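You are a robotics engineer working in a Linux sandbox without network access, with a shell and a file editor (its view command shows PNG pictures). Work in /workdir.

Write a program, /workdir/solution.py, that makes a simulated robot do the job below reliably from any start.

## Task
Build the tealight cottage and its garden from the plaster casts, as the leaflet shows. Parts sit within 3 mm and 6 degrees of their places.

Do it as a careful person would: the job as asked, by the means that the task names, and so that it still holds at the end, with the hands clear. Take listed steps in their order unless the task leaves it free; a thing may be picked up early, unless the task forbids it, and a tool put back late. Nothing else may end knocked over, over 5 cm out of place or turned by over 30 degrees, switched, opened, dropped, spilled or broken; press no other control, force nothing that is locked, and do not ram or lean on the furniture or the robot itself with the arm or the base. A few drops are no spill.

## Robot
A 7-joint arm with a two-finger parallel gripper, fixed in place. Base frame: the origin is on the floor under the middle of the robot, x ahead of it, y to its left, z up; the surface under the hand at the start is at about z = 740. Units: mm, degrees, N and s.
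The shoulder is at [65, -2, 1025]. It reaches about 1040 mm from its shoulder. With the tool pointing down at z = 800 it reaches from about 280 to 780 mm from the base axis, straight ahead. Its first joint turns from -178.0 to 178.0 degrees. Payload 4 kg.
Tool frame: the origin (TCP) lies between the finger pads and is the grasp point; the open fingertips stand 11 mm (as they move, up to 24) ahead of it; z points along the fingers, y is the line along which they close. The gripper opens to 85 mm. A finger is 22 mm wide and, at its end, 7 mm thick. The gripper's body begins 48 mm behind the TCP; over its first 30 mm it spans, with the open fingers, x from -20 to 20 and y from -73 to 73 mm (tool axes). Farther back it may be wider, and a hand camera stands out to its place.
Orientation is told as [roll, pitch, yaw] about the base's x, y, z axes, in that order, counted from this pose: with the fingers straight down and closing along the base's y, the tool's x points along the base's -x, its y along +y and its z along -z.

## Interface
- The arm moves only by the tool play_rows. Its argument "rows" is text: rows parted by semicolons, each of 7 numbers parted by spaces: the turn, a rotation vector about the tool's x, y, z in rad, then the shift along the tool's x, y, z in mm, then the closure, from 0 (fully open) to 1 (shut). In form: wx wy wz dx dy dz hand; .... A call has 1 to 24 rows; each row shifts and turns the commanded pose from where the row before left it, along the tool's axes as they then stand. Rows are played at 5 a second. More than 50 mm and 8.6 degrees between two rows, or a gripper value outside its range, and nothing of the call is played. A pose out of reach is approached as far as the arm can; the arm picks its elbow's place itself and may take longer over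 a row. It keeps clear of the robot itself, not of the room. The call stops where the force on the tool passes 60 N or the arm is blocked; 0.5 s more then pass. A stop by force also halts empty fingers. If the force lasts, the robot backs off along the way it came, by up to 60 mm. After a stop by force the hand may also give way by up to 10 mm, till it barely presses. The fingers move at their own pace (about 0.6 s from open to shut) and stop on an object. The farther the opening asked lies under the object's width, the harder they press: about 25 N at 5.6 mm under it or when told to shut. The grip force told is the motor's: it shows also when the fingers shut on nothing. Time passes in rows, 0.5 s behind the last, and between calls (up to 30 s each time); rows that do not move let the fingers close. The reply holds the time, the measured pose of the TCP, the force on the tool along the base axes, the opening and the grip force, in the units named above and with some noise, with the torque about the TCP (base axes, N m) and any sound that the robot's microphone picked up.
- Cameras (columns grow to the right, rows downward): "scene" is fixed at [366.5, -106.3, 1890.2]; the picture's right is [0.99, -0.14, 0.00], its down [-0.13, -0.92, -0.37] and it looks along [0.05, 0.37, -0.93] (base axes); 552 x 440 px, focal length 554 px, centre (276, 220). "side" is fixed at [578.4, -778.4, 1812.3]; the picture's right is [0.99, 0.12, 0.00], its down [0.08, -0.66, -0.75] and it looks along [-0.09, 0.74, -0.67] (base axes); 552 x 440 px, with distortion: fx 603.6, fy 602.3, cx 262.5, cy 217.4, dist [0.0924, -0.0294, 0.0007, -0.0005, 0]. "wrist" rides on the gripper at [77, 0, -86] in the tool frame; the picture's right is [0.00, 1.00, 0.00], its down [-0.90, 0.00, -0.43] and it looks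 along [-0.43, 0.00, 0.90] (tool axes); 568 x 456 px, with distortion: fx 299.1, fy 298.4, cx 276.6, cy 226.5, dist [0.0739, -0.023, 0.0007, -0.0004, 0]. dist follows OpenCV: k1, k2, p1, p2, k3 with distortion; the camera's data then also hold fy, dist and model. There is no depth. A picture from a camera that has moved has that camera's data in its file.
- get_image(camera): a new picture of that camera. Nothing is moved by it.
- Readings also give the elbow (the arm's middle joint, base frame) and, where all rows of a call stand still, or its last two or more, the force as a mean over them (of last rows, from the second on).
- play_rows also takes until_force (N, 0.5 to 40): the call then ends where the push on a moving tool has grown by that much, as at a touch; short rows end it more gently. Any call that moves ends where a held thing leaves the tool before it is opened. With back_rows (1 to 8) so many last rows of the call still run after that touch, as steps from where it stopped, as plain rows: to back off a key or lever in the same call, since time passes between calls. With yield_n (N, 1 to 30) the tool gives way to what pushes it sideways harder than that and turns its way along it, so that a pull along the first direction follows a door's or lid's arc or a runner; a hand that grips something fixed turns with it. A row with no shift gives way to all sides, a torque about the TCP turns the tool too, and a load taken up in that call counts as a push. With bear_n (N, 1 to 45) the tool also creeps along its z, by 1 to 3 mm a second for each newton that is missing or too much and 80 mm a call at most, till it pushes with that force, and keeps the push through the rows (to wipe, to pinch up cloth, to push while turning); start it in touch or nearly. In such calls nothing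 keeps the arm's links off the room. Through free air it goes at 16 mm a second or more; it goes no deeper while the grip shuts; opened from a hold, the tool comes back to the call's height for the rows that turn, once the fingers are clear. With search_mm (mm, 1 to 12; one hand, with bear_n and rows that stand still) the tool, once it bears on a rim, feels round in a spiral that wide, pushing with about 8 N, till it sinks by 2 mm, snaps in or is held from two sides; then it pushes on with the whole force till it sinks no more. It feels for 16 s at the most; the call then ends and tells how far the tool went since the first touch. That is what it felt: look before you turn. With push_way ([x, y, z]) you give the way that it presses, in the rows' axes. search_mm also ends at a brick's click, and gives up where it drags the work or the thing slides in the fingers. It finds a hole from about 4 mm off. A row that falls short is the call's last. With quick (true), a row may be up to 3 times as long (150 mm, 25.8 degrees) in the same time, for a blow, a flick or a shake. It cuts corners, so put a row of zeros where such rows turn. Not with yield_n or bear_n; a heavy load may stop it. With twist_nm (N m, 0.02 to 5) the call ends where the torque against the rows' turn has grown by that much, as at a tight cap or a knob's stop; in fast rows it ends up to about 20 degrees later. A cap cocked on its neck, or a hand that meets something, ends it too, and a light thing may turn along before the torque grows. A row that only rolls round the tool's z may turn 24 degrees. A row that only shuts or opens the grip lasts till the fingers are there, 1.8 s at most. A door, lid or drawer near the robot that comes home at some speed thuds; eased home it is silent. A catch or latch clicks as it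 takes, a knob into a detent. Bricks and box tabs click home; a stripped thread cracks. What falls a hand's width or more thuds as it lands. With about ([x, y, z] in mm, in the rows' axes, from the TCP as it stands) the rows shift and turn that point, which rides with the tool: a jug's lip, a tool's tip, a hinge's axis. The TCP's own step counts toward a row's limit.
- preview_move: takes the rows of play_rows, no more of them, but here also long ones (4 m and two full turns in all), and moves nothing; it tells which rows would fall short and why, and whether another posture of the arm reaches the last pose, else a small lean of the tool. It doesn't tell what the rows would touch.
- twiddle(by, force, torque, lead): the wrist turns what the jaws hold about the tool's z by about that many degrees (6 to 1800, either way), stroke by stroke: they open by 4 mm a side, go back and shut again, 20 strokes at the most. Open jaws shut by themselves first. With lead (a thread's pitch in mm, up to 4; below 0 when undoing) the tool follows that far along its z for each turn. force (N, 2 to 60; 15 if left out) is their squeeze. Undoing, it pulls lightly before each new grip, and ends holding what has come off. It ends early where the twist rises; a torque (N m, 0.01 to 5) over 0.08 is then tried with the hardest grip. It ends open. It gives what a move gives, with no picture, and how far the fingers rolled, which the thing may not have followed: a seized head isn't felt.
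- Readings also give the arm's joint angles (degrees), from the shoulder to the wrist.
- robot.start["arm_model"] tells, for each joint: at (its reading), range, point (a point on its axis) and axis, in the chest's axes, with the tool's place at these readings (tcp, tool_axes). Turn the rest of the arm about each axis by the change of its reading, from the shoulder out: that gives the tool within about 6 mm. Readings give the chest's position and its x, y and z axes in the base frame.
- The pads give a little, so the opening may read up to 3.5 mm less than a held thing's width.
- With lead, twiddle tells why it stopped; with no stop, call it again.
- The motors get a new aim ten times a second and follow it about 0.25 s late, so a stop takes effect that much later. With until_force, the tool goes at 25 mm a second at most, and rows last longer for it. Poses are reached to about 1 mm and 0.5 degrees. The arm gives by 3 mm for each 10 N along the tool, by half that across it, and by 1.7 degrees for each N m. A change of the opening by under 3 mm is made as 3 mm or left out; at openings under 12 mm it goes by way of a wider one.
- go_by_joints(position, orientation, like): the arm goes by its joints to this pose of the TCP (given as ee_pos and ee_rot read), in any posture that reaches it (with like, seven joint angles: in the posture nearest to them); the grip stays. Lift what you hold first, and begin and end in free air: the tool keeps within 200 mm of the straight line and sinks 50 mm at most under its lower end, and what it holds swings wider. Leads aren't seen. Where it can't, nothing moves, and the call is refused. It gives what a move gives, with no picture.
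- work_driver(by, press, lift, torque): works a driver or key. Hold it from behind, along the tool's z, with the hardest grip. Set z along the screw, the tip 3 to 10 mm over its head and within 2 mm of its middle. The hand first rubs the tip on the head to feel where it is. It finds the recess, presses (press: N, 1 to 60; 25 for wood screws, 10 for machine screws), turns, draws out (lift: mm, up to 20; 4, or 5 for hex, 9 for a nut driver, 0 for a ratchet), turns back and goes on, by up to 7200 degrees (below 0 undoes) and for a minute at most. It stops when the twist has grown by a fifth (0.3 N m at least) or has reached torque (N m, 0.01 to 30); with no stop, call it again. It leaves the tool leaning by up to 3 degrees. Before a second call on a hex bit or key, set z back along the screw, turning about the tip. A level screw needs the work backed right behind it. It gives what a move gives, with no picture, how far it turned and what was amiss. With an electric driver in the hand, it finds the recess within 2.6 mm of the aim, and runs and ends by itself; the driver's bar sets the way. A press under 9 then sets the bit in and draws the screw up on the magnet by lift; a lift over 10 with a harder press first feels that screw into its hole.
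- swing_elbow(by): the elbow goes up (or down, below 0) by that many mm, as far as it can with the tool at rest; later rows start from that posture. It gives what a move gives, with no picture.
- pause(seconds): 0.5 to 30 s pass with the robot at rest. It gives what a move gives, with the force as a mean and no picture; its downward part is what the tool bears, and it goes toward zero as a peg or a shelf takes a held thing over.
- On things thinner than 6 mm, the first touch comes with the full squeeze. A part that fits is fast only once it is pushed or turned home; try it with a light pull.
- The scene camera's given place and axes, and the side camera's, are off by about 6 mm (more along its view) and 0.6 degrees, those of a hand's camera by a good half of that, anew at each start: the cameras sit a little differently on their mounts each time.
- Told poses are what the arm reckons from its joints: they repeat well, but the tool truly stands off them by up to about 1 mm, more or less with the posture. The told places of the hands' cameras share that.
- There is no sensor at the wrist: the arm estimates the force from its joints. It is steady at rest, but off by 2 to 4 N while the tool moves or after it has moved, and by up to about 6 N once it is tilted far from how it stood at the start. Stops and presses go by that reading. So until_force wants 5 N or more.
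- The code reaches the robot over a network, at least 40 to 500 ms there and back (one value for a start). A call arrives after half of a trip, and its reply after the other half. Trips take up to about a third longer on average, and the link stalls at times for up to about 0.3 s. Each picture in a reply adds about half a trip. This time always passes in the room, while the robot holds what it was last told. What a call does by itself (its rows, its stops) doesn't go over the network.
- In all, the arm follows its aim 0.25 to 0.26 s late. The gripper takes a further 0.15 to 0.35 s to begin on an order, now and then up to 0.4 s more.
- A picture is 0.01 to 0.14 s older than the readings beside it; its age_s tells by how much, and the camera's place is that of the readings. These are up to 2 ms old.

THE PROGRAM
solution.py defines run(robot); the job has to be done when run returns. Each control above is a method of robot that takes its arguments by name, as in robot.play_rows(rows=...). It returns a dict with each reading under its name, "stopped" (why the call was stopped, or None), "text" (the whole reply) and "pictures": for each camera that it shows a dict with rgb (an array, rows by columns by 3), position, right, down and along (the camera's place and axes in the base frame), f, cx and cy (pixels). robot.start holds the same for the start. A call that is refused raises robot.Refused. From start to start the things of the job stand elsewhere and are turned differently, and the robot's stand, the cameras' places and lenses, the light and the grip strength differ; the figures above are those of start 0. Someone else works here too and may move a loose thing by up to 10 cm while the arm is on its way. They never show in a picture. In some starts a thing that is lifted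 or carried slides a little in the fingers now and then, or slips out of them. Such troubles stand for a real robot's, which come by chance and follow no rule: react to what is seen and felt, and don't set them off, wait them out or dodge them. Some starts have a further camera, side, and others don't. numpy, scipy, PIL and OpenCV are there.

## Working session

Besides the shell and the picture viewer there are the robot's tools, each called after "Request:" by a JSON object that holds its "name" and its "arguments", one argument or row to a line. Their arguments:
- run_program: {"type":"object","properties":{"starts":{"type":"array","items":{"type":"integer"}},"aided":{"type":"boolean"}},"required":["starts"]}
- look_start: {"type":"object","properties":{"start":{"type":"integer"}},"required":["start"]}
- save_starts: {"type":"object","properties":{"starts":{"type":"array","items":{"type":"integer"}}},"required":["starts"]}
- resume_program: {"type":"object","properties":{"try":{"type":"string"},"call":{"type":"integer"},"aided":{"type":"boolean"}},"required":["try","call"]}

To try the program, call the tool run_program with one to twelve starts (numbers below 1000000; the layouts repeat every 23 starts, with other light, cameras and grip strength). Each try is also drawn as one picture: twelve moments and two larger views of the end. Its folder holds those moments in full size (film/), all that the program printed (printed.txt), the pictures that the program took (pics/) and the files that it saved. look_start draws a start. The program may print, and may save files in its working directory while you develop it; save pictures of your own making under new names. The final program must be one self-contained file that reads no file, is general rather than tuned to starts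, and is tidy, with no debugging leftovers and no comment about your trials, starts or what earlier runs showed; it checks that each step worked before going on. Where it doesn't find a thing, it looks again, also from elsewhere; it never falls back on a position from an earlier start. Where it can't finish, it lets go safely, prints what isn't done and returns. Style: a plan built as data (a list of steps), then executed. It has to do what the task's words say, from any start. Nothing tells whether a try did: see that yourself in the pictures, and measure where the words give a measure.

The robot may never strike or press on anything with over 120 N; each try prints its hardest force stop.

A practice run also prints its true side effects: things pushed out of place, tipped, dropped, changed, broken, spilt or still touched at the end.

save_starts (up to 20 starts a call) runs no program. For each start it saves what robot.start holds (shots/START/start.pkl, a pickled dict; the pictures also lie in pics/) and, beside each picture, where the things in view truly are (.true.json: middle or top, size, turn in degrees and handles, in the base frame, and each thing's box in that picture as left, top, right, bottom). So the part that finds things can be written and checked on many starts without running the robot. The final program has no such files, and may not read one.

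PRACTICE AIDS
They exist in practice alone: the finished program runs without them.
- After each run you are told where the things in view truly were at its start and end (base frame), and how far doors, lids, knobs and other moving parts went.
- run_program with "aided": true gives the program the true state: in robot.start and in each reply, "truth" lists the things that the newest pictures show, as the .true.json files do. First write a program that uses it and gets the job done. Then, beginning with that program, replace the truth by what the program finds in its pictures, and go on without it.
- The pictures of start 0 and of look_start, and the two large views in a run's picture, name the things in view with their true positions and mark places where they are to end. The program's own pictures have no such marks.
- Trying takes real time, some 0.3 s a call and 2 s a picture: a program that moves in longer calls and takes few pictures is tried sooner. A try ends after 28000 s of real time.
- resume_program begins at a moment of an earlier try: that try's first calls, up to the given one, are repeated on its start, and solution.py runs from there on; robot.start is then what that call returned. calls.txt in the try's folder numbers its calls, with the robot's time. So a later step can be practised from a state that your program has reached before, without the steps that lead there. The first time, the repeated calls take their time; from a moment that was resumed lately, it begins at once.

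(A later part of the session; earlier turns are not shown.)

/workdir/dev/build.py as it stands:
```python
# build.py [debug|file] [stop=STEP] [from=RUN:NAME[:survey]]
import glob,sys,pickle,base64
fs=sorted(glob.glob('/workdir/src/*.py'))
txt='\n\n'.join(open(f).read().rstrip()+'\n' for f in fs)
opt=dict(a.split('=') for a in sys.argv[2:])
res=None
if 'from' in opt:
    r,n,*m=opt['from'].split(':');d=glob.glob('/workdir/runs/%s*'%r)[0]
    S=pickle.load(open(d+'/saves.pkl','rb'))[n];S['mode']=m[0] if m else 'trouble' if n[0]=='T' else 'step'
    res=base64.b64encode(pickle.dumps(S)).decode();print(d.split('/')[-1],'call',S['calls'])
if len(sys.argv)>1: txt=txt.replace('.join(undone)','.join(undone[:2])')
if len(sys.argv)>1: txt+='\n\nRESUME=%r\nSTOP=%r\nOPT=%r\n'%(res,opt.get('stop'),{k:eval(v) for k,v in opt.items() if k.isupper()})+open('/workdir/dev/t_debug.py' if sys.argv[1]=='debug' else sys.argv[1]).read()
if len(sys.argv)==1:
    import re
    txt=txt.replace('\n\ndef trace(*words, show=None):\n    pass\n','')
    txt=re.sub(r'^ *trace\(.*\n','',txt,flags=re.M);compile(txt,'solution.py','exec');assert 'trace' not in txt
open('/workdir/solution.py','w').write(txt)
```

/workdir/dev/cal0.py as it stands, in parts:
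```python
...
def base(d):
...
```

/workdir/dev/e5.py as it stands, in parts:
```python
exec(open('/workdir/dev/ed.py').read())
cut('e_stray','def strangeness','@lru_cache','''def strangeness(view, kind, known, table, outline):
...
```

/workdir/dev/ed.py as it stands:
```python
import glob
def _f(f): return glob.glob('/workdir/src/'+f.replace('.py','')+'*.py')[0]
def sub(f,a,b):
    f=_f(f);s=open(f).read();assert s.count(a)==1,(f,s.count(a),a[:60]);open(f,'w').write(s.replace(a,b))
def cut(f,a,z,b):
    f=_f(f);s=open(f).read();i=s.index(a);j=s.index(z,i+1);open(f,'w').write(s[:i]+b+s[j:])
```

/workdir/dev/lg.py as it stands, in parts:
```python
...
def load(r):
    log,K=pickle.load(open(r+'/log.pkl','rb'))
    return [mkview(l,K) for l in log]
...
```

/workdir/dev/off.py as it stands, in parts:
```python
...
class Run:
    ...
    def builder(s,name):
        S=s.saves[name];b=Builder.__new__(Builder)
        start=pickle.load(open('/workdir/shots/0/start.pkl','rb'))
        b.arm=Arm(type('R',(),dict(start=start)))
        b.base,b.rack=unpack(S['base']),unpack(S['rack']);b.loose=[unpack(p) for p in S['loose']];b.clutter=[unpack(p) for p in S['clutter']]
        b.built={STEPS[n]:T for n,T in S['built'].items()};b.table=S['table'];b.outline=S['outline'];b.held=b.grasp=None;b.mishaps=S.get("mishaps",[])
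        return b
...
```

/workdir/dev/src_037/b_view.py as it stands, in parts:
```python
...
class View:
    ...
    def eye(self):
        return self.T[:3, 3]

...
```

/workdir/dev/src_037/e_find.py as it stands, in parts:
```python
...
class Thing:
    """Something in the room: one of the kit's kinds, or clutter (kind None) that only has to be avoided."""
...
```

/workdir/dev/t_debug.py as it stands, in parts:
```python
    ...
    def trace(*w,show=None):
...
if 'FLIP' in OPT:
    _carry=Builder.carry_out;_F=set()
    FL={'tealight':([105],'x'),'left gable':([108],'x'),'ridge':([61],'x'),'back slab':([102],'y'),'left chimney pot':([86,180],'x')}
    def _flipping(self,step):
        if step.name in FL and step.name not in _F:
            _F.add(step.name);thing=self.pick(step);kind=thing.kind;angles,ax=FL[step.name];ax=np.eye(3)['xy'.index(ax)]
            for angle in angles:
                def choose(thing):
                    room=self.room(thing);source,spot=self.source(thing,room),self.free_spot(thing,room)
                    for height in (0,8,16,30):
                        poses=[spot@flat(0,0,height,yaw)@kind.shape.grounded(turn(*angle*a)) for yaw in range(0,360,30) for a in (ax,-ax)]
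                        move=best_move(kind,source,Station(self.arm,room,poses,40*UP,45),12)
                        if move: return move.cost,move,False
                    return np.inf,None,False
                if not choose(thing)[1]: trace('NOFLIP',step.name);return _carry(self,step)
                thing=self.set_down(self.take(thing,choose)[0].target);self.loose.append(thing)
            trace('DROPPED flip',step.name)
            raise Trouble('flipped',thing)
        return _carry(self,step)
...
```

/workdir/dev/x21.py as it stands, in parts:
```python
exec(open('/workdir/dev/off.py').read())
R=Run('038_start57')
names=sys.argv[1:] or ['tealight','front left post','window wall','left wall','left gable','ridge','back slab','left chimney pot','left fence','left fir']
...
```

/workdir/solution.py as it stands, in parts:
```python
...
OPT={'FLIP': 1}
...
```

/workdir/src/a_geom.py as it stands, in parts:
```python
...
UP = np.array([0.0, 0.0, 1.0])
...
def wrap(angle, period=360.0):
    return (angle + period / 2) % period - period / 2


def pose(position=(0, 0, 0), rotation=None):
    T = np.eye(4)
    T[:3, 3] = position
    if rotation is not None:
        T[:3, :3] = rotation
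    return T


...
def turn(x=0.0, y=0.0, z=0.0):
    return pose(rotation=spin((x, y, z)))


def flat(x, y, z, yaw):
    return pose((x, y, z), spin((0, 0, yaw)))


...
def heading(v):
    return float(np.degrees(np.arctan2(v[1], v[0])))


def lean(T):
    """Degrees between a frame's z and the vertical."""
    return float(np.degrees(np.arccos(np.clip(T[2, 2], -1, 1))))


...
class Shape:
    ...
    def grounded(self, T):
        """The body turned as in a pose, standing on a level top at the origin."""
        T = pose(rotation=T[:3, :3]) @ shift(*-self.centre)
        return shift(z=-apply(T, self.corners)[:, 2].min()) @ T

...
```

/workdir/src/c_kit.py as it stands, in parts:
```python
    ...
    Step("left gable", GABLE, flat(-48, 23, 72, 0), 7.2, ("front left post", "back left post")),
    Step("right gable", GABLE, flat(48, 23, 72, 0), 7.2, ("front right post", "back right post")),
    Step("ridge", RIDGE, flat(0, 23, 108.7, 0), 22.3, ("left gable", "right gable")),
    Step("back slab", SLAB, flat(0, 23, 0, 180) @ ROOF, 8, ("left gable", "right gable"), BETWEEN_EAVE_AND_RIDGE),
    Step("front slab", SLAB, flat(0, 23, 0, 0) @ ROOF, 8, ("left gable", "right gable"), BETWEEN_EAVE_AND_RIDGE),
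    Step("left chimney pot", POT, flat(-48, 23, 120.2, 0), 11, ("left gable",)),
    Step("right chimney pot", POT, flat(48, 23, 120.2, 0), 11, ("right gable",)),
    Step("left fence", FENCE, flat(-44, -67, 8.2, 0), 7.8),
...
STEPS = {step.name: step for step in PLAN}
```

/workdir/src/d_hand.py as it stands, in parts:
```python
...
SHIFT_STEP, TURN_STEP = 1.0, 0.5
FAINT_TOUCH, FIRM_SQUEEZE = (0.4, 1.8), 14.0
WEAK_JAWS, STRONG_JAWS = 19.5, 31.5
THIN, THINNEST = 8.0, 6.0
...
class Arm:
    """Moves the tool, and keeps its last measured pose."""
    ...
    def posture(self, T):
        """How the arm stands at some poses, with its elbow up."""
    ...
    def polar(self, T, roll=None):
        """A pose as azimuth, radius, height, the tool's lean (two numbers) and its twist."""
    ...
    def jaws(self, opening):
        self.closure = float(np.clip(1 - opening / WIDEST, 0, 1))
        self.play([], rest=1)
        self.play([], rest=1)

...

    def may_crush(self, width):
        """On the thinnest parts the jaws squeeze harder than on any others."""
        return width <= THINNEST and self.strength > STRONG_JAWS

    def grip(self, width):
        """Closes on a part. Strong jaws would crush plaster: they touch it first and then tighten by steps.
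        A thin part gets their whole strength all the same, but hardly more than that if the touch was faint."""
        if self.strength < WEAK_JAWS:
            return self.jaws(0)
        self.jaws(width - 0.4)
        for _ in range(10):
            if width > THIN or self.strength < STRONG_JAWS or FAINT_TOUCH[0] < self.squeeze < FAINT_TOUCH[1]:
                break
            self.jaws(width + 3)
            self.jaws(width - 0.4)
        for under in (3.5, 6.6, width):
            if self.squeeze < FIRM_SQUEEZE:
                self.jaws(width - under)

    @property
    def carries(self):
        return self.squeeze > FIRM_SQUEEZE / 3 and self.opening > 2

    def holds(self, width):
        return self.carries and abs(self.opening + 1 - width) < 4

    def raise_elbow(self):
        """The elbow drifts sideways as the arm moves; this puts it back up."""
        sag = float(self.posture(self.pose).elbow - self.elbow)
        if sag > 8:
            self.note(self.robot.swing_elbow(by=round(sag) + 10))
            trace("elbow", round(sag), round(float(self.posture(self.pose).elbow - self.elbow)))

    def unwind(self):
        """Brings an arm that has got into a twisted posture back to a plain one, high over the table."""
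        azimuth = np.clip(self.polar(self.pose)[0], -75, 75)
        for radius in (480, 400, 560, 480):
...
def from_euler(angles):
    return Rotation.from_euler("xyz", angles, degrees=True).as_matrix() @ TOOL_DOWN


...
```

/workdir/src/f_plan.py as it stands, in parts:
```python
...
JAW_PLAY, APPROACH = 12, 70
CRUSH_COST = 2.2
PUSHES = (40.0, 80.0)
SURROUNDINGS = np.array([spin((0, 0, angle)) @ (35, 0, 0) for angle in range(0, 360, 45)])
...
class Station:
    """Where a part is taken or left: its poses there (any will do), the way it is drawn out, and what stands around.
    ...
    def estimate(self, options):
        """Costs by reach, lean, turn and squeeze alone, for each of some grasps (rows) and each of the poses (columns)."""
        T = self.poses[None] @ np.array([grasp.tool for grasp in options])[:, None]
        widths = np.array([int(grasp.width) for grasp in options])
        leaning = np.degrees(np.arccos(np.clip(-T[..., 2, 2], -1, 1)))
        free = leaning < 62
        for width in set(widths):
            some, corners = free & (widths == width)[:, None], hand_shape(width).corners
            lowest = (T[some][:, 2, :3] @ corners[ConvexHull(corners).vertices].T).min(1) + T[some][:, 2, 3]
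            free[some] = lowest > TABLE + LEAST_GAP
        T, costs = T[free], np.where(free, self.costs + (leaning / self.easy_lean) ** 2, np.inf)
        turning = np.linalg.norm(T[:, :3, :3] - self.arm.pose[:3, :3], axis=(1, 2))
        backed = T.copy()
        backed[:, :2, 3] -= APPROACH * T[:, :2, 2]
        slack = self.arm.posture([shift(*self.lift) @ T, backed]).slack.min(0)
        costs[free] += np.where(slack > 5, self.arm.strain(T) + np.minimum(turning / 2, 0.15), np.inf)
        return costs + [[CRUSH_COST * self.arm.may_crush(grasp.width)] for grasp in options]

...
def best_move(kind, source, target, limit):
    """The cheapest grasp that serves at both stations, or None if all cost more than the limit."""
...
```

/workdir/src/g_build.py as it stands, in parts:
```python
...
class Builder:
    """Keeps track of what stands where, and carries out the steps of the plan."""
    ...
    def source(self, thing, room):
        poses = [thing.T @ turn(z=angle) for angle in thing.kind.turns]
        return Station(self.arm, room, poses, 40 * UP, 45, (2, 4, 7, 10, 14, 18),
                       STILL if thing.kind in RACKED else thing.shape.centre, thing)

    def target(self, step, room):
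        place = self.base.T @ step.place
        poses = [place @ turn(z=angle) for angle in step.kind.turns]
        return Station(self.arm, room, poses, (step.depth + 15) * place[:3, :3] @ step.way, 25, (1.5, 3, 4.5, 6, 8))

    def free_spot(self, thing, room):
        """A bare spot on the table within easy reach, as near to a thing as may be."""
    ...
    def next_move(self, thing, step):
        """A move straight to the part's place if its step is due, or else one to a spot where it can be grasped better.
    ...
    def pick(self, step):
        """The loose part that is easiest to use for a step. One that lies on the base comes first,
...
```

```bash
cd /workdir && cat > dev/x24.py <<'E'
exec(open('/workdir/dev/off.py').read())
CRUSH_COST=20
for d in sorted(glob.glob('/workdir/runs/03[0-8]_*')+glob.glob('/workdir/runs/02[5-9]_*'))[::-1]:
    s=int(d.split('start')[-1])%23
    if s!=2 or not os.path.exists(d+'/saves.pkl'): continue
    try: R=Run(d);R.saves['right fence'];R.saves['left fence']
    except Exception: continue
    out=[]
    for name in ('left fence','right fence'):
        b=R.builder(name);b.arm.strength=35;step=STEPS[name];t=b.pick(step);chain=[]
        for k in range(3):
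            c,m,f=b.next_move(t,step)
            if not m: chain.append('--');break
            chain.append('%.1f%s w%d L%d/%d'%(c,'D' if f else 'R',m.grasp.width,180-lean(m.source@m.grasp.tool),180-lean(m.target@m.grasp.tool)))
            if f: break
            b.loose.remove(t);t=Thing(t.kind,m.target);b.loose.append(t)
        out.append('>'.join(chain))
    print(d,b.arm.polar(b.base.T)[:2],heading(b.base.T[:3,0]),' | '.join(out),flush=True)
E
python3 dev/x24.py; for s in 1 3 22 109 5; do echo == $s; grep -v "slot\|elbow\|fallen" runs/045_start$s/trace.txt | grep -i "flip\|TUMBLE\|TROUBLE\|found\|PUSH\|grasp False\|down" | cut -c1-130; done
```

```text
/workdir/runs/038_start48 [ -7.68 424.3 ] -92.79300591399254 -- | --
/workdir/runs/036_start117 [ -7.74 424.07] -93.30756172017753 -- | --
/workdir/runs/030_start25 [ -7.76 424.8 ] -92.96824898921734 -- | --
/workdir/runs/028_start25 [ -7.76 424.69] -92.81628299519852 -- | --
== 1
NOFLIP tealight
grasp False 4.0 18 lean 50 58 tips 0 108
down [0.49 0.13 0.28] [-1.  -2.7  5.8]
DROPPED flip left gable
TROUBLE flipped T0 @379
[117/125] found gable 0.89 [ 40.3 639.1 762.6] [-0.    0.69 -0.72]
TUMBLE
grasp False 3.5 18 lean 56 60 tips 136 20
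down [1.39 0.3  1.47] [-1.3 -0.1  2.8]
TROUBLE no grasp suits it T1 @493
grasp False 4.0 15.7 lean 10 61 tips 0 61
down [-0.63  0.15 -2.93] [-1.8  0.1  2. ]
DROPPED flip ridge
TROUBLE flipped T2 @597
TROUBLE the ridge is not where it was T3 @646
TROUBLE the arm stopped: stopped in row 7: the held thing left the tool; the commanded pose is now the measured one T4 @697
NOFLIP back slab
NOFLIP left chimney pot
== 3
NOFLIP tealight
grasp False 5.1 18 lean 50 58 tips 0 108
down [0.41 0.   0.2 ] [-0.6  0.9  1.5]
DROPPED flip left gable
TROUBLE flipped T0 @302
[114/117] found gable 0.88 [ 91.1 639.5 762.6] [-0.   -0.69 -0.72]
TUMBLE
grasp False 3.7 18 lean 56 60 tips 136 20
down [0.17 0.13 1.36] [-1.2  0.1  0.6]
TROUBLE no grasp suits it T1 @410
grasp False 3.7 15.7 lean 0 61 tips 0 61
down [-0.04 -0.2  -2.42] [ 2.7  1.  -0.5]
DROPPED flip ridge
TROUBLE flipped T2 @505
NOFLIP back slab
NOFLIP left chimney pot
== 22
NOFLIP tealight
grasp False 3.4 18 lean 50 58 tips 0 108
down [-0.05 -0.12 -0.56] [ 1.4  1.2 -0.4]
DROPPED flip left gable
TROUBLE flipped T0 @432
[124/128] found gable 0.82 [199.5 621.  762.6] [ 0.    0.69 -0.72]
TUMBLE
grasp False 4.0 18 lean 56 60 tips 136 20
down [-0.28  0.25 -2.39] [-2.   1.2 -1.2]
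TROUBLE no grasp suits it T1 @546
grasp False 3.7 15.7 lean 0 61 tips 0 61
down [-0.39  0.04 -2.81] [-1.2  1.2 -2.1]
DROPPED flip ridge
TROUBLE flipped T2 @647
TROUBLE no grasp suits it T3 @723
[180/219] found slab 0.95 [710.7 -68.8 753.5] [0. 0. 1.]
grasp False 0.6 22 lean 0 0 tips 0 0
down [ 1.15 -0.1  -0.44] [ 0.  -1.6  4.2]
NOFLIP left chimney pot
down [ 0.25  0.05 -2.  ] [-0.9  0.   1.6]
TROUBLE the fence is not where it was T4 @993
== 109
NOFLIP tealight
NOFLIP left gable
grasp False 3.7 15.7 lean 0 61 tips 0 61
down [-0.01  0.38 -1.84] [-2.   0.3 -0.2]
DROPPED flip ridge
TROUBLE flipped T0 @477
NOFLIP back slab
NOFLIP left chimney pot
== 5
NOFLIP tealight
NOFLIP left gable
grasp False 3.8 15.7 lean 0 61 tips 0 61
down [ 0.48 -0.24 -2.44] [-0.6  0.5  0. ]
DROPPED flip ridge
TROUBLE flipped T0 @373
NOFLIP back slab
grasp False 0.6 22 lean 0 0 tips 0 0
down [ 0.69 -0.07  0.7 ] [-0.2 -1.2  3.3]
NOFLIP left chimney pot
grasp False 2.0 30 lean 30 30 tips 0 0
down [0.24 0.39 0.1 ] [1.2 0.5 5.1]
```

```bash
cd /workdir && python3 - <<'E'
exec(open('/workdir/dev/off.py').read())
start=pickle.load(open('/workdir/shots/0/start.pkl','rb'));print(start['arm_model']['range'])
arm=Arm(type('R',(),dict(start=start)))
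D=[];
for d in sorted(glob.glob('runs/045*')+glob.glob('runs/034*')):
    C=pickle.load(open(d+'/calls.pkl','rb'))
    for n,k,r in C:
        if 'joint angles' in r:
            T=pose(r['ee_pos'],from_euler(r['ee_rot']));p=float(arm.posture(T).roll);j=r['joint angles'][6]
            D.append((p,j,wrap(j-p),T[2,3]))
D=np.array(D);print(len(D),np.percentile(np.abs(D[:,2]),[50,90,99,99.9,100]),np.abs(D[:,1]).max())
k=np.abs(D[:,0])>140;print(k.sum(),np.percentile(np.abs(D[k,2]),[50,90,99,100]))
print([l for l in C[100][2]['text'].split('\n') if 'allow' in l],C[100][2]['joint angles'])
E
```

```text
[[-175.0, 175.0], [-126.0, 126.0], [-175.0, 175.0], [2.0, 145.0], [-175.0, 175.0], [-117.0, 117.0], [-175.0, 175.0]]
9608 [ 7.17 15.44 25.26 36.2  53.92] 161.4
178 [10.4  17.21 33.49 45.02]
["joints allow a turn about the tool's z of: [200.0, -190.0]"] [49.5, 60.7, 3.4, 49.3, -2.7, 70.3, 6.6]
```

```bash
cd /workdir && python3 - <<'E'
exec(open('dev/ed.py').read())
cut('d_hand','    def may_crush(self, width):','    def holds(self','''    def may_crush(self, width):
        """On the thinnest parts the jaws squeeze harder than on any others."""
        return width <= THINNEST and self.strength > STRONG_JAWS

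    def touch(self, width, least, most):
        """Closes just onto a part, over again till the pads press as wanted; the jaws stop a little differently each time."""
        for attempt in range(12):
            self.jaws(width + 3)
            self.jaws(width - 0.4 - 0.03 * attempt)
            if least < self.squeeze < most:
                return True
        return False

    def grip(self, width):
        """Closes on a part. Strong jaws would crush plaster, so they touch it first and then tighten by steps.

        A thin part gets their whole strength all the same, but hardly more if the touch was faint.
        The thinnest parts they hold by a touch alone.
        """
        if self.strength < WEAK_JAWS:
            return self.jaws(0)
        if self.strength < STRONG_JAWS or width > THIN:
            self.jaws(width - 0.4)
        elif not self.may_crush(width):
            self.touch(width, *FAINT_TOUCH)
        elif self.touch(width, LIGHT_HOLD, np.inf):
            return
        for under in (3.5, 6.6, width):
            if self.squeeze < FIRM_SQUEEZE:
                self.jaws(width - under)

    @property
    def carries(self):
        return self.squeeze > LIGHT_HOLD / 2 and self.opening > 2

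''')
sub('d_hand','FAINT_TOUCH, FIRM_SQUEEZE = (0.4, 1.8), 14.0','FAINT_TOUCH, LIGHT_HOLD, FIRM_SQUEEZE = (0.4, 1.8), 3.0, 14.0')
E
cat >> dev/t_debug.py <<'E'
if 'CRUSH' in OPT: CRUSH_COST=OPT['CRUSH']
if 'STRONG' in OPT: STRONG_JAWS=OPT['STRONG']
E
python3 dev/build.py debug from="045_start22:left fence" CRUSH=-2 stop="right fence"
```

```text
045_start22 call 924
```

Request:
{"name": "resume_program", "arguments": {
  "try": "045_start22",
  "call": 924
}}

```text
start 22: the program ran to its end; ended at 2134 s after 65 calls; force stops 0; side effects: none; picture: runs/046_start22/film.png
truly, at the start (base frame, mm): garden base middle [441.0, 295.0, 748.0], turned -70.0 degrees; battery tealight middle [599.0, 168.0, 757.0], turned 50.0 degrees; corner post middle [487.0, 544.0, 776.0], turned -12.0 degrees; corner post middle [150.0, 698.0, 776.0], turned -22.0 degrees; corner post middle [466.0, 501.0, 776.0], turned -65.0 degrees; corner post middle [166.0, 535.0, 776.0], turned 173.0 degrees; picket fence middle [184.0, 346.0, 764.0], turned -40.0 degrees; picket fence middle [210.0, 376.0, 764.0], turned -40.0 degrees; side wall middle [236.0, 407.0, 776.0], turned -40.0 degrees; side wall middle [262.0, 437.0, 776.0], turned -40.0 degrees; door wall middle [288.0, 468.0, 776.0], turned -40.0 degrees; window wall middle [314.0, 498.0, 776.0], turned -40.0 degrees; cottage gable middle [68.0, 509.0, 770.0], turned 131.0 degrees; roof slab middle [710.0, -68.0, 754.0], turned -139.0 degrees; chimney pot middle [865.0, 94.0, 752.0], turned 148.0 degrees; potted fir middle [637.0, -28.0, 769.0], turned 102.0 degrees
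truly, at the end (base frame, mm): garden base middle [441.0, 295.0, 748.0], turned -70.0 degrees; battery tealight middle [464.0, 303.0, 767.0], turned 56.0 degrees; corner post middle [510.0, 269.0, 783.0], turned 110.0 degrees; corner post middle [477.0, 359.0, 783.0], turned -160.0 degrees; corner post middle [449.0, 247.0, 783.0], turned 20.0 degrees; corner post middle [417.0, 337.0, 783.0], turned -70.0 degrees; picket fence middle [394.0, 231.0, 764.0], turned 110.0 degrees; picket fence middle [363.0, 313.0, 764.0], turned -70.0 degrees; side wall middle [479.0, 258.0, 784.0], turned -160.0 degrees; side wall middle [447.0, 348.0, 784.0], turned 20.0 degrees; door wall middle [433.0, 292.0, 784.0], turned -70.0 degrees; window wall middle [493.0, 314.0, 784.0], turned -70.0 degrees; cottage gable middle [447.0, 348.0, 842.0], turned 110.0 degrees; roof slab middle [432.0, 291.0, 842.0], turned -70.0 degrees; chimney pot middle [479.0, 259.0, 873.0], turned -116.0 degrees; potted fir middle [637.0, -28.0, 769.0], turned 102.0 degrees
built 18 N 33.3 presses 2
```

```bash
cd /workdir && grep -v "^base\|elbow" runs/046_start22/trace.txt | cut -c1-150; cat > dev/gr.py <<'E'
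import pickle,sys,glob
for d in sorted(glob.glob('/workdir/runs/%s*'%sys.argv[1])):
    C=pickle.load(open(d+'/calls.pkl','rb'));out=[];last=None
    for i,(n,k,r) in enumerate(C[:-1]):
        if n!='play_rows': continue
        o=round(85*(1-float(k['rows'].split()[-1])),1)
        if last is not None and o<last and 0.1<o<7 and 'opening' in C[i+1][2]: out.append('%.1f:%.1f'%(o,C[i+1][2]['finger_force']))
        if last is not None and o>14>last: out.append('|')
        last=o
    print(d.split('/')[-1],' '.join(out).replace('| | ','| ').replace('| | ','| '))
E
python3 dev/gr.py 046; python3 dev/gr.py 045
```

```text
STEP left fence @924
[0/0] pin fence 0.9 [38.] [ 0.1 -0.  -0.  -0.  -0.   0.1]
grasp True -1.0 6 lean 30 30 tips 0 0
[1/1] between 0.81 [-0.45  0.17 -0.05  0.   -0.   -0.13] [-0.24  0.44 -0.35 -0.19  0.74 -0.19]
opening 6.0 4.6 [0.4 0.1 1. ]
[2/2] hold SLID 0.7 [0.68 0.68 0.55] [ 0.  -0.2  0. ] [ 0.03 -0.07  0.02 -0.    0.01  0.01]
[3/3] hold 0.73 [0.82 0.68 0.63] [0. 0. 0.] [-0.05 -0.11 -0.06 -0.03 -0.    0.04]
miss [ 0.59 -0.01 13.11] [ 0.12  0.22 -0.12] stray 0.58
[4/4] hold 0.71 [0.79 0.65 0.64] [0. 0. 0.] [-0.05 -0.04 -0.06  0.01  0.    0.01]
miss [-0.14  0.24  0.54] [ 0.47 -0.38 -0.2 ] stray 0.29
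[5/5] hold 0.79 [0.92 0.78 0.7 ] [0. 0. 0.] [-0.03 -0.07 -0.03 -0.01 -0.01  0.03]
miss [-0.31  0.15  0.13] [0.6  0.72 0.27] stray 0.43
[6/6] hold 0.76 [0.83 0.69 0.58] [0. 0. 0.] [-0.03 -0.1  -0.02 -0.   -0.    0.03]
miss [ 0.26 -0.    0.53] [-0.55 -0.37 -0.  ] stray 0.29
pressed - [-0.5  0.6  1.9] [ 0.2  -0.32  0.62] depth 7.8
[7/7] verify left fence 0.71 [ 0.17 -0.12  0.14 -0.1   0.2   0.45] [28.]
STEP right fence @953
[8/8] pin fence 0.85 [36.] [ 0.1 -0.  -0.  -0.  -0.  -0.1]
grasp True -0.8 6 lean 30 30 tips 0 0
[9/9] between 0.75 [ 0.34 -0.14  0.02  0.    0.    0.18] [ 0.67 -0.92  0.75 -1.37 -0.86 -1.07]
opening 6.4 3.4 [ 0.7  0.  -0.6]
[10/10] hold 0.6 [0.75 0.68 0.55] [0. 0. 0.] [-0.01 -0.11 -0.01 -0.02 -0.    0.03]
[11/11] hold 0.79 [0.91 0.74 0.34] [0. 0. 0.] [-0.06 -0.04 -0.07 -0.01  0.   -0.01]
miss [ 0.35  0.65 13.39] [-0.05  0.33  0.02] stray 0.76
[12/12] hold 0.76 [0.86 0.74 0.36] [0. 0. 0.] [-0.03 -0.09 -0.03 -0.01  0.    0.03]
miss [ 0.28 -0.42 -0.1 ] [-0.84 -0.39  0.38] stray 0.50
[13/13] hold 0.78 [0.9  0.74 0.4 ] [0. 0. 0.] [-0.02 -0.09 -0.03 -0.    0.    0.01]
miss [-0.04  0.72  0.21] [-0.44 -0.49  0.17] stray 0.73
[14/14] hold 0.83 [0.94 0.82 0.42] [0. 0. 0.] [-0.04 -0.07 -0.06  0.01 -0.    0.01]
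miss [-0.15 -0.3  -0.32] [ 0.11 -0.29  0.32] stray 0.37
[15/15] hold 0.79 [0.88 0.78 0.37] [0. 0. 0.] [-0.02 -0.08 -0.03  0.    0.    0.01]
miss [-0.2  -0.11 -0.18] [ 0.51 -0.37  0.04] stray 0.27
pressed - [1.  0.2 1.4] [-0.47  0.27  0.84] depth 7.8
[16/16] verify right fence 0.85 [ 0.01  0.71 -0.25  0.65 -0.08 -0.38] [35.]
cpu 11
046_start22 5.6:4.6 | 5.6:2.1 5.6:3.4 |
045_start1 | 6.5:0.9 3.3:35.0 | 6.5:2.6 6.5:4.1 6.5:5.5 6.5:4.2 6.5:3.1 6.5:5.5 6.5:3.6 6.5:3.4 6.5:3.8 6.5:0.0 6.5:1.1 3.3:22.8 | 6.5:0.6 3.3:35.0 | 6.5:1.7 3.3:34.6 | |
045_start109 | 6.5:1.2 3.3:33.8 | 6.5:2.7 6.5:3.2 6.5:3.4 6.5:5.1 6.5:3.8 6.5:5.7 6.5:4.0 6.5:4.2 6.5:3.6 6.5:2.4 6.5:4.5 3.3:35.2 | 6.5:2.3 6.5:4.5 6.5:5.4 6.5:4.5 6.5:6.0 6.5:3.2 6.5:3.3 6.5:3.1 6.5:3.8 6.5:3.9 6.5:0.1 3.3:37.8 | 6.5:1.5 3.3:18.4 | |
045_start22 | 6.5:0.2 6.5:1.8 6.5:2.9 6.5:2.6 6.5:3.4 6.5:3.9 6.5:0.1 6.5:0.0 6.5:4.7 6.5:0.1 6.5:1.8 3.3:33.7 | 6.5:2.0 6.5:4.2 6.5:2.5 6.5:3.6 6.5:3.4 6.5:4.5 6.5:3.9 6.5:0.0 6.5:5.2 6.5:3.9 6.5:3.5 3.3:34.7 | 6.5:1.5 3.3:33.9 | 6.5:1.3 3.3:17.3 | 5.6:3.7 5.6:0.1 5.6:1.7 2.5:22.0 |
045_start3 | | | | | | |
045_start49 | 6.5:0.2 6.5:3.2 6.5:0.0 6.5:5.2 6.5:5.5 6.5:0.0 6.5:2.5 6.5:4.9 6.5:4.6 6.5:4.6 6.5:0.0 3.3:16.7 | 6.5:0.2 6.5:1.6 3.3:19.7 | 6.5:0.1 6.5:3.7 6.5:4.2 6.5:0.1 6.5:5.8 6.5:4.1 6.5:4.3 6.5:5.8 6.5:5.6 6.5:5.0 6.5:5.9 3.3:37.5 | 6.5:1.4 3.3:35.5 | 5.5:4.9 5.5:0.4 5.5:6.5 5.5:0.1 5.5:0.7 2.4:20.3 |
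045_start5 | 6.5:0.9 3.3:16.8 | 6.5:0.2 3.3:25.6 | 6.5:0.4 3.3:25.9 | 6.5:0.4 3.3:24.7 | |
```

```bash
cd /workdir && python3 - <<'E'
exec(open('dev/ed.py').read())
cut('d_hand','''        for attempt in range(12):
            self.jaws(width + 3)''','''        return False''','''        under = 0.3
        for _ in range(14):
            self.jaws(width + 3)
            self.jaws(width - under)
            if least < self.squeeze < most:
                return True
            under = min(under + 0.08, 0.7) if self.squeeze <= least else under - 0.15
''')
s=open('dev/t_debug.py').read()
s=s.replace("FL={'tealight':([105],'x'),'left gable':([108],'x'),'ridge':([61],'x'),'back slab':([102],'y'),'left chimney pot':([86,180],'x')}",
"FL={'tealight':([100],'x'),'right gable':([108],'x'),'ridge':([70],'x'),'front slab':([97],'y'),'right chimney pot':([86,180],'x')}")
s=s.replace("""                    for height in (0,8,16,30):
""","""                    for height in (0,8,16,30,45):
""").replace("move=best_move(kind,source,Station(self.arm,room,poses,40*UP,45),12)","_L[0]=100;move=best_move(kind,source,Station(self.arm,room,poses,40*UP,45),16);_L[0]=62")
s=s.replace("    _carry=Builder.carry_out;_F=set()\n","    _carry=Builder.carry_out;_F=set()\n")
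s=s.replace("_L[0]=100;","globals()['STEEPEST']=100;").replace(";_L[0]=62",";globals()['STEEPEST']=62")
s=s.replace("if not choose(thing)[1]: trace('NOFLIP',step.name);return _carry(self,step)","if not choose(thing)[1]: trace('NOFLIP',step.name,angle);return _carry(self,step)")
open('dev/t_debug.py','w').write(s)
sub('f_plan','free = leaning < 62','free = leaning < STEEPEST')
sub('f_plan','CRUSH_COST = 2.2\n','STEEPEST = 62\nCRUSH_COST = 2.2\n')
E
cat > dev/x25.py <<'E'
exec(open('/workdir/dev/off.py').read())
FL={'tealight':([100],'x'),'right gable':([108],'x'),'ridge':([70],'x'),'front slab':([97],'y'),'right chimney pot':([86,180],'x')}
STEEPEST=100
for r in ('038_start57','045_start5','045_start109'):
  R=Run(r)
  for name,(angles,ax) in FL.items():
    self=R.builder(name);step=STEPS[name];kind=step.kind;thing=[t for t in self.loose if t.kind is kind][0];ax=np.eye(3)['xy'.index(ax)]
    for angle in angles:
        room=self.room(thing);source,spot=self.source(thing,room),self.free_spot(thing,room)
        for height in (0,8,16,30,45):
            poses=[spot@flat(0,0,height,yaw)@kind.shape.grounded(turn(*angle*a)) for yaw in range(0,360,30) for a in (ax,-ax)]
            m=best_move(kind,source,Station(self.arm,room,poses,40*UP,45),16)
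            if m: break
        print(r,name,angle,height,m and (round(m.cost,1),round(180-lean(m.source@m.grasp.tool)),round(180-lean(m.target@m.grasp.tool))))
        if not m: break
        self.loose.remove(thing);thing=Thing(kind,m.target);self.loose.append(thing)
E
python3 dev/x25.py
```

```text
038_start57 tealight 100 45 None
038_start57 right gable 108 0 (4.3, 30, 78)
038_start57 ridge 70 30 (5.3, 20, 71)
038_start57 front slab 97 0 (5.8, 30, 67)
038_start57 right chimney pot 86 45 None
045_start5 tealight 100 45 None
045_start5 right gable 108 0 (6.8, 30, 78)
045_start5 ridge 70 30 (4.3, 0, 70)
045_start5 front slab 97 0 (5.8, 40, 57)
045_start5 right chimney pot 86 45 None
045_start109 tealight 100 45 None
045_start109 right gable 108 0 (3.6, 50, 58)
045_start109 ridge 70 30 (4.7, 10, 70)
045_start109 front slab 97 0 (5.9, 50, 47)
045_start109 right chimney pot 86 45 None
```

```bash
cd /workdir && ls && wc -l src/*.py && cat dev/build.py | head -80
```

```text
__pycache__
dev
pics
runs
shots
solution.py
src
start0
view
    23 src/0_head.py
   209 src/a_geom.py
   196 src/b_view.py
   127 src/c_kit.py
   302 src/d_hand.py
   343 src/e_find.py
   172 src/e_stray.py
   230 src/f_plan.py
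   699 src/g_build.py
  2301 total
# build.py [debug|file] [stop=STEP] [from=RUN:NAME[:survey]]
import glob,sys,pickle,base64
fs=sorted(glob.glob('/workdir/src/*.py'))
txt='\n\n'.join(open(f).read().rstrip()+'\n' for f in fs)
opt=dict(a.split('=') for a in sys.argv[2:])
res=None
if 'from' in opt:
    r,n,*m=opt['from'].split(':');d=glob.glob('/workdir/runs/%s*'%r)[0]
    S=pickle.load(open(d+'/saves.pkl','rb'))[n];S['mode']=m[0] if m else 'trouble' if n[0]=='T' else 'step'
    res=base64.b64encode(pickle.dumps(S)).decode();print(d.split('/')[-1],'call',S['calls'])
if len(sys.argv)>1: txt=txt.replace('.join(undone)','.join(undone[:2])')
if len(sys.argv)>1: txt+='\n\nRESUME=%r\nSTOP=%r\nOPT=%r\n'%(res,opt.get('stop'),{k:eval(v) for k,v in opt.items() if k.isupper()})+open('/workdir/dev/t_debug.py' if sys.argv[1]=='debug' else sys.argv[1]).read()
if len(sys.argv)==1:
    import re
    txt=txt.replace('\n\ndef trace(*words, show=None):\n    pass\n','')
    txt=re.sub(r'^ *trace\(.*\n','',txt,flags=re.M);compile(txt,'solution.py','exec');assert 'trace' not in txt
open('/workdir/solution.py','w').write(txt)
```

```bash
cd /workdir && cat src/0_head.py src/d_hand.py
```

```text
"""Builds the tealight cottage and its garden.

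PLAN lists the parts in the leaflet's order, with their places on the base. The hand camera first
surveys the table and finds each thing by its outline and colour. For each step the part is then
measured closely, grasped, lined up with its place by sight, let down till it touches, and checked.
After a mishap the table is surveyed anew, and the step is tried again.

Poses are 4 x 4 matrices; lengths are in mm, angles in degrees and forces in N.
"""

import contextlib
import itertools
from collections import Counter, namedtuple
from functools import cached_property, lru_cache, partial

import cv2
import numpy as np
from scipy.spatial import ConvexHull, cKDTree
from scipy.spatial.transform import Rotation


def trace(*words, show=None):
    pass
# ---------------------------------------------------------------- the hand and the arm

CAMERA_MOUNT = pose((76.6, 0, -86.4), spin((0, -25.5, 0)) @ spin((0, 0, 90)))
WIDEST = 85.0
PAD_WIDTH, PAD_LENGTH = 22.0, 37.3
SHIFT_STEP, TURN_STEP = 1.0, 0.5
FAINT_TOUCH, LIGHT_HOLD, FIRM_SQUEEZE = (0.4, 1.8), 3.0, 14.0
WEAK_JAWS, STRONG_JAWS = 19.5, 31.5
THIN, THINNEST = 8.0, 6.0


def fingertips(opening):
    """How far the fingertips stand ahead of the TCP; the fingers swing on links."""
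    return np.sqrt(57.5 ** 2 - (opening / 2 - 5.7) ** 2) - 33.2


def link(a, b, radius, width):
    """A bar between two pivots in y and z."""
    angles = np.arange(8) * np.pi / 4
    return prism([(y + radius * np.cos(t), z + radius * np.sin(t)) for y, z in (a, b) for t in angles], width)


def pad_outline(opening):
    """A pad's face in the tool's x and z."""
    tip, edge = fingertips(opening), PAD_WIDTH / 2
    half = [(edge, tip - PAD_LENGTH), (edge, tip - 3.6), (edge - 1.1, tip - 1.1), (edge - 3.6, tip)]
    return np.array(half + [(-x, z) for x, z in half[::-1]])


@lru_cache(maxsize=None)
def hand_shape(opening):
    """The gripper at a whole-numbered opening, with its cameras and the wrist."""
    tip, y = fingertips(opening), opening / 2
    swing = 0.8 * (1 - opening / WIDEST)
    elbow = (30.6 + 31.5 * np.cos(swing) + 4.1 * np.sin(swing), -83.5 + 31.5 * np.sin(swing) - 4.1 * np.cos(swing))
    finger = [Solid([(x, y + thick, z) for x, z in pad_outline(opening) for thick in (0, 6.6)]),
              box(15, (y + 6.6, y + 13.5), (tip - 40, tip - 5)),
              link((y + 8, tip - 44.5), (y + 24, tip - 51), 6.5, 28),
              link((y + 25.5, tip - 51), elbow, 7.5, 26),
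              link((y + 8, tip - 44.5), (13.2, -77.5), 6.5, 39)]
    body = [prism([(-16, -50), (16, -50), (-43, -85), (43, -85), (-38, -108), (38, -108)], 36),
            lathe([(38, -105), (39, -262)], sides=12), lathe([(60, -258), (60, -360)], sides=12),
            box((-55, -30), 36, (-125, -86)), box((30, 82), 94, (-170, -144)), box((35, 70), 12, (-130, -102)),
            box(27, 27, (-28, -2)).moved(CAMERA_MOUNT)]
    return Shape(finger + [s.moved(turn(z=180)) for s in finger] + body, step=4.0)


@lru_cache(maxsize=None)
def finger_screen(opening):
    """The fingers, slightly enlarged, as they block the hand camera's view."""
    solids = hand_shape(opening).solids[:11]
    return Shape([Solid(s.points + 0.7 * np.sign(s.points - s.points.mean(0))) for s in solids])


# The stretch left in the arm, the wrist's distance from the first axis and its angle from straight ahead,
# the elbow's height, the wrist's bend (in all, and in the arm's plane) and the last joint's roll.
Posture = namedtuple("Posture", "slack radius swing elbow bend nod roll")


class Trouble(Exception):
    """A step has gone wrong in a way that a fresh look and another attempt may mend; `thing` is the one at fault."""

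    def __init__(self, words, thing=None):
        super().__init__(words)
        self.thing = thing


class Arm:
    """Moves the tool, and keeps its last measured pose."""

    def __init__(self, robot):
        self.robot = robot
        model = robot.start["arm_model"]
        joints = np.array(model["point"]) + robot.start["chest position"]
        self.shoulder = np.r_[joints[0, :2], joints[1, 2]]
        self.upper, self.fore = np.linalg.norm(joints[3] - joints[1]), np.linalg.norm(joints[5] - joints[3])
        self.wrist = np.linalg.norm(np.subtract(model["tcp"], model["point"][5]))
        self.correction = np.eye(4)
        self.bias = np.zeros(3)
        self.closure, self.strength = 0.0, np.inf
        self.note(robot.start)

    def note(self, reply):
        self.pose = pose(np.array(reply["ee_pos"]) + self.bias, from_euler(reply["ee_rot"]))
        self.opening, self.squeeze = reply["opening"], reply["finger_force"]
        _, upright, swivel, _, _, bend, self.roll = reply["joint angles"]
        self.twisted = upright < -30 or abs(swivel) > 70 or bend < 5 or "near the robot" in (reply.get("stopped") or "")
        self.elbow = reply["elbow"][2]

    def look(self):
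        """A picture from the hand; it also tells the tool's pose more finely than the readings do."""
        view = View(self.robot.get_image(camera="wrist")["pictures"]["wrist"], self.correction)
        view.tool, view.opening = view.told @ inv(CAMERA_MOUNT), self.opening
        view.screens = [(finger_screen(int(round(self.opening))), view.tool)]
        self.bias = self.bias + view.tool[:3, 3] - self.pose[:3, 3]
        self.pose = view.tool
        return view

    def posture(self, T):
        """How the arm stands at some poses, with its elbow up."""
        T = np.asarray(T)
        z = T[..., :3, 2]
        span = T[..., :3, 3] - self.wrist * z - self.shoulder
        length = np.linalg.norm(span, axis=-1, keepdims=True)
        along = span / length
        above = unit(UP - along * along[..., 2:])
        cosine = np.clip((self.fore ** 2 + length ** 2 - self.upper ** 2) / (2 * self.fore * length), -1, 1)
        forearm = along * cosine - above * np.sqrt(1 - cosine ** 2)
        hinge = np.cross(forearm, z)
        straight = (forearm * z).sum(-1)
        return Posture(slack=self.upper + self.fore - length[..., 0],
                       radius=np.linalg.norm(span[..., :2], axis=-1),
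                       swing=np.degrees(np.abs(np.arctan2(span[..., 1], span[..., 0]))),
                       elbow=self.shoulder[2] + span[..., 2] - self.fore * forearm[..., 2],
                       bend=np.degrees(np.arccos(np.clip(straight, -1, 1))),
                       nod=np.degrees(np.arctan2((hinge * np.cross(above, along)).sum(-1), straight)),
                       roll=np.degrees(np.arctan2((hinge * T[..., :3, 0]).sum(-1), -(hinge * T[..., :3, 1]).sum(-1))))

    def strain(self, T):
        """How awkward poses are for the arm: 0 if easy, infinite if out of its reach or apt to flip the wrist."""
        slack, radius, swing, _, bend, nod, roll = self.posture(T)
        cost = (np.maximum(35 - slack, 0) / 30 + np.maximum(np.abs(roll) - 130, 0) / 30 + np.maximum(swing - 92, 0) / 12
                + np.maximum(bend - 100, 0) / 15 + np.maximum(32 - nod, 0) / 12)
        beyond = (slack < 7) | (slack > 460) | (radius < 130) | (swing > 118) | (bend > 113) | (nod < 12) | (np.abs(roll) > 165)
        return np.where(beyond, np.inf, cost)

    def polar(self, T, roll=None):
        """A pose as azimuth, radius, height, the tool's lean (two numbers) and its twist."""
        v = T[:3, 3] - self.shoulder
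        local = spin((0, 0, -heading(v))) @ T[:3, :3]
        tilt = unit(np.cross(-UP, local[:, 2])) * np.degrees(np.arccos(np.clip(-local[2, 2], -1, 1)))
        twist = heading((spin(-tilt) @ local)[:, 0])
        roll = float(self.posture(T).roll) if roll is None else roll
        return np.array([heading(v), np.hypot(*v[:2]), T[2, 3], tilt[0], tilt[1], roll + wrap(twist - roll)])

    def from_polar(self, q):
        around = spin((0, 0, q[0]))
        return pose(np.r_[self.shoulder[:2] + q[1] * around[:2, 0], q[2]],
                    around @ spin((q[3], q[4], 0)) @ spin((0, 0, q[5] + 180)) @ TOOL_DOWN)

    def arc(self, start, goal, roll=None, pace=1.0):
        """Poses round the robot from one pose to another, which keep the last joint within its range."""
        a, b = self.polar(start, roll), self.polar(goal)
        d = b - a
        distance = np.linalg.norm([np.radians(d[0]) * max(a[1], b[1]), d[1], d[2]])
        angle = abs(d[0] + d[5]) + 2 * np.hypot(d[3], d[4]) + abs(d[0]) * np.radians(max(np.hypot(*a[3:5]), np.hypot(*b[3:5])))
        return [self.from_polar(a + d * t) for t in eased(max(distance / 45, angle / 7.8) / pace)]

    def within_reach(self, T):
        """The pose, drawn toward the robot and tipped outward as far as the arm's length and its wrist require."""
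        inward = unit((self.shoulder - T[:3, 3]) * (1, 1, 0))
        for _ in range(4):
            slack, _, _, _, bend, _, _ = self.posture(T)
            T = shift(*inward * max(9 - slack, 0)) @ about(T[:3, 3], 0.6 * max(bend - 114, 0) * np.cross(UP, inward)) @ T
        return T

    def rows(self, start, poses):
        """The text of the rows; what rounding takes from one row is given to the next."""
        rows = []
        for T in poses:
            d = offset(start, T)
            way, turned = d[:3].round(1), np.radians(d[3:]).round(3)
            start = start @ nudge(np.r_[way, np.degrees(turned)])
            rows.append("%.3f %.3f %.3f %.1f %.1f %.1f %.3f" % (*turned, *way, self.closure))
        return ";".join(rows)

    def play(self, poses, rest=0, **options):
        """Runs through poses and stands still for some rows. Returns why the arm stopped early, if it did."""
        start = self.pose
        poses = list(poses) + [(list(poses) or [start])[-1]] * rest
        for chunk in np.array_split(np.arange(len(poses)), -(-len(poses) // 24)):
            part = [poses[i] for i in chunk]
            reply = self.robot.play_rows(rows=self.rows(start, part), **options)
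            self.note(reply)
            start = part[-1]
            if reply["stopped"]:
                return reply["stopped"]
            if not options and self.short_of(start):
                self.raise_elbow()
                self.note(self.robot.play_rows(rows=self.rows(self.pose, line(self.pose, start, 15)[:24])))
                if self.short_of(start):
                    return "fell short"
        return None

    def short_of(self, goal):
        miss = offset(goal, self.pose)
        return np.linalg.norm(miss[:3]) > 12 or np.linalg.norm(miss[3:]) > 4

    def move(self, poses, rest=1, **options):
        stopped = self.play(poses, rest, **options)
        if stopped:
            raise Trouble(f"the arm stopped: {stopped}")

    def nearest(self, goal, points, weights, way):
        """The arm moves by whole steps only. This is the pose among them that best brings some points on the
        tool onto the lines through their goals; a slight lean makes up for a fraction of a step."""
        now, wanted = euler(self.pose), apply(goal, points)
        steps = np.round(wrap(euler(goal) - now) / TURN_STEP) + list(itertools.product(range(-2, 3), repeat=3))
        options = []
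        for angles in now + TURN_STEP * steps:
            T = pose(self.pose[:3, 3], from_euler(angles))
            needed = np.average(wanted - apply(T, points), axis=0, weights=weights)
            T = shift(*np.round(needed / SHIFT_STEP) * SHIFT_STEP) @ T
            options.append((stray(T, goal, points, weights, way) ** 2 + (0.12 * np.linalg.norm(offset(goal, T)[3:])) ** 2, T))
        return min(options, key=lambda option: option[0])[1]

    def jaws(self, opening):
        self.closure = float(np.clip(1 - opening / WIDEST, 0, 1))
        self.play([], rest=1)
        self.play([], rest=1)

    def gauge_strength(self):
        """Shuts the empty jaws to learn how strong they are."""
        self.jaws(0)
        self.strength = self.squeeze
        self.jaws(WIDEST)

    def may_crush(self, width):
        """On the thinnest parts the jaws squeeze harder than on any others."""
        return width <= THINNEST and self.strength > STRONG_JAWS

    def touch(self, width, least, most):
        """Closes just onto a part, over again till the pads press as wanted; the jaws stop a little differently each time."""
        under = 0.3
        for _ in range(14):
            self.jaws(width + 3)
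            self.jaws(width - under)
            if least < self.squeeze < most:
                return True
            under = min(under + 0.08, 0.7) if self.squeeze <= least else under - 0.15
        return False

    def grip(self, width):
        """Closes on a part. Strong jaws would crush plaster, so they touch it first and then tighten by steps.

        A thin part gets their whole strength all the same, but hardly more if the touch was faint.
        The thinnest parts they hold by a touch alone.
        """
        if self.strength < WEAK_JAWS:
            return self.jaws(0)
        if self.strength < STRONG_JAWS or width > THIN:
            self.jaws(width - 0.4)
        elif not self.may_crush(width):
            self.touch(width, *FAINT_TOUCH)
        elif self.touch(width, LIGHT_HOLD, np.inf):
            return
        for under in (3.5, 6.6, width):
            if self.squeeze < FIRM_SQUEEZE:
                self.jaws(width - under)

    @property
    def carries(self):
        return self.squeeze > LIGHT_HOLD / 2 and self.opening > 2

    def holds(self, width):
        return self.carries and abs(self.opening + 1 - width) < 4

    def raise_elbow(self):
        """The elbow drifts sideways as the arm moves; this puts it back up."""
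        sag = float(self.posture(self.pose).elbow - self.elbow)
        if sag > 8:
            self.note(self.robot.swing_elbow(by=round(sag) + 10))
            trace("elbow", round(sag), round(float(self.posture(self.pose).elbow - self.elbow)))

    def unwind(self):
        """Brings an arm that has got into a twisted posture back to a plain one, high over the table."""
        azimuth = np.clip(self.polar(self.pose)[0], -75, 75)
        for radius in (480, 400, 560, 480):
            T = self.from_polar([azimuth, radius, 1120, 0, 0, 0])
            with contextlib.suppress(self.robot.Refused):
                return self.note(self.robot.go_by_joints(position=T[:3, 3].tolist(), orientation=euler(T).tolist(),
                                                         like=[azimuth, 20, 0, 75, 0, 85, 0]))
            self.raise_elbow()
            self.play(self.arc(self.pose, T, self.roll)[:6], rest=1)
        raise Trouble("the arm is stuck in its posture")


def euler(T):
    return Rotation.from_matrix(T[:3, :3] @ TOOL_DOWN).as_euler("xyz", degrees=True)


def from_euler(angles):
    return Rotation.from_euler("xyz", angles, degrees=True).as_matrix() @ TOOL_DOWN


def stray(T, goal, points, weights, way):
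    """How far some points on the tool lie beside the lines through their goals, as a root mean square."""
    beside = np.cross(apply(T, points) - apply(goal, points), way)
    return np.sqrt(np.average((beside ** 2).sum(1), weights=weights))


def line(start, goal, step=25.0):
    d = offset(start, goal)
    rows = max(np.linalg.norm(d[:3]) / step, np.linalg.norm(d[3:]) / 6)
    return [start @ nudge(d * t) for t in eased(rows)] if rows > 0.01 else []


def eased(rows):
    """Shares of a way, row by row, that start and end softly; no step is longer than 1 / rows."""
    count = int(np.ceil(rows))
    steps = np.ones(max(count, 1)) if count < 2 else np.r_[0.3, 0.7, np.ones(count - 2), 0.65, 0.35, 0.1]
    return np.cumsum(steps) / steps.sum()
```

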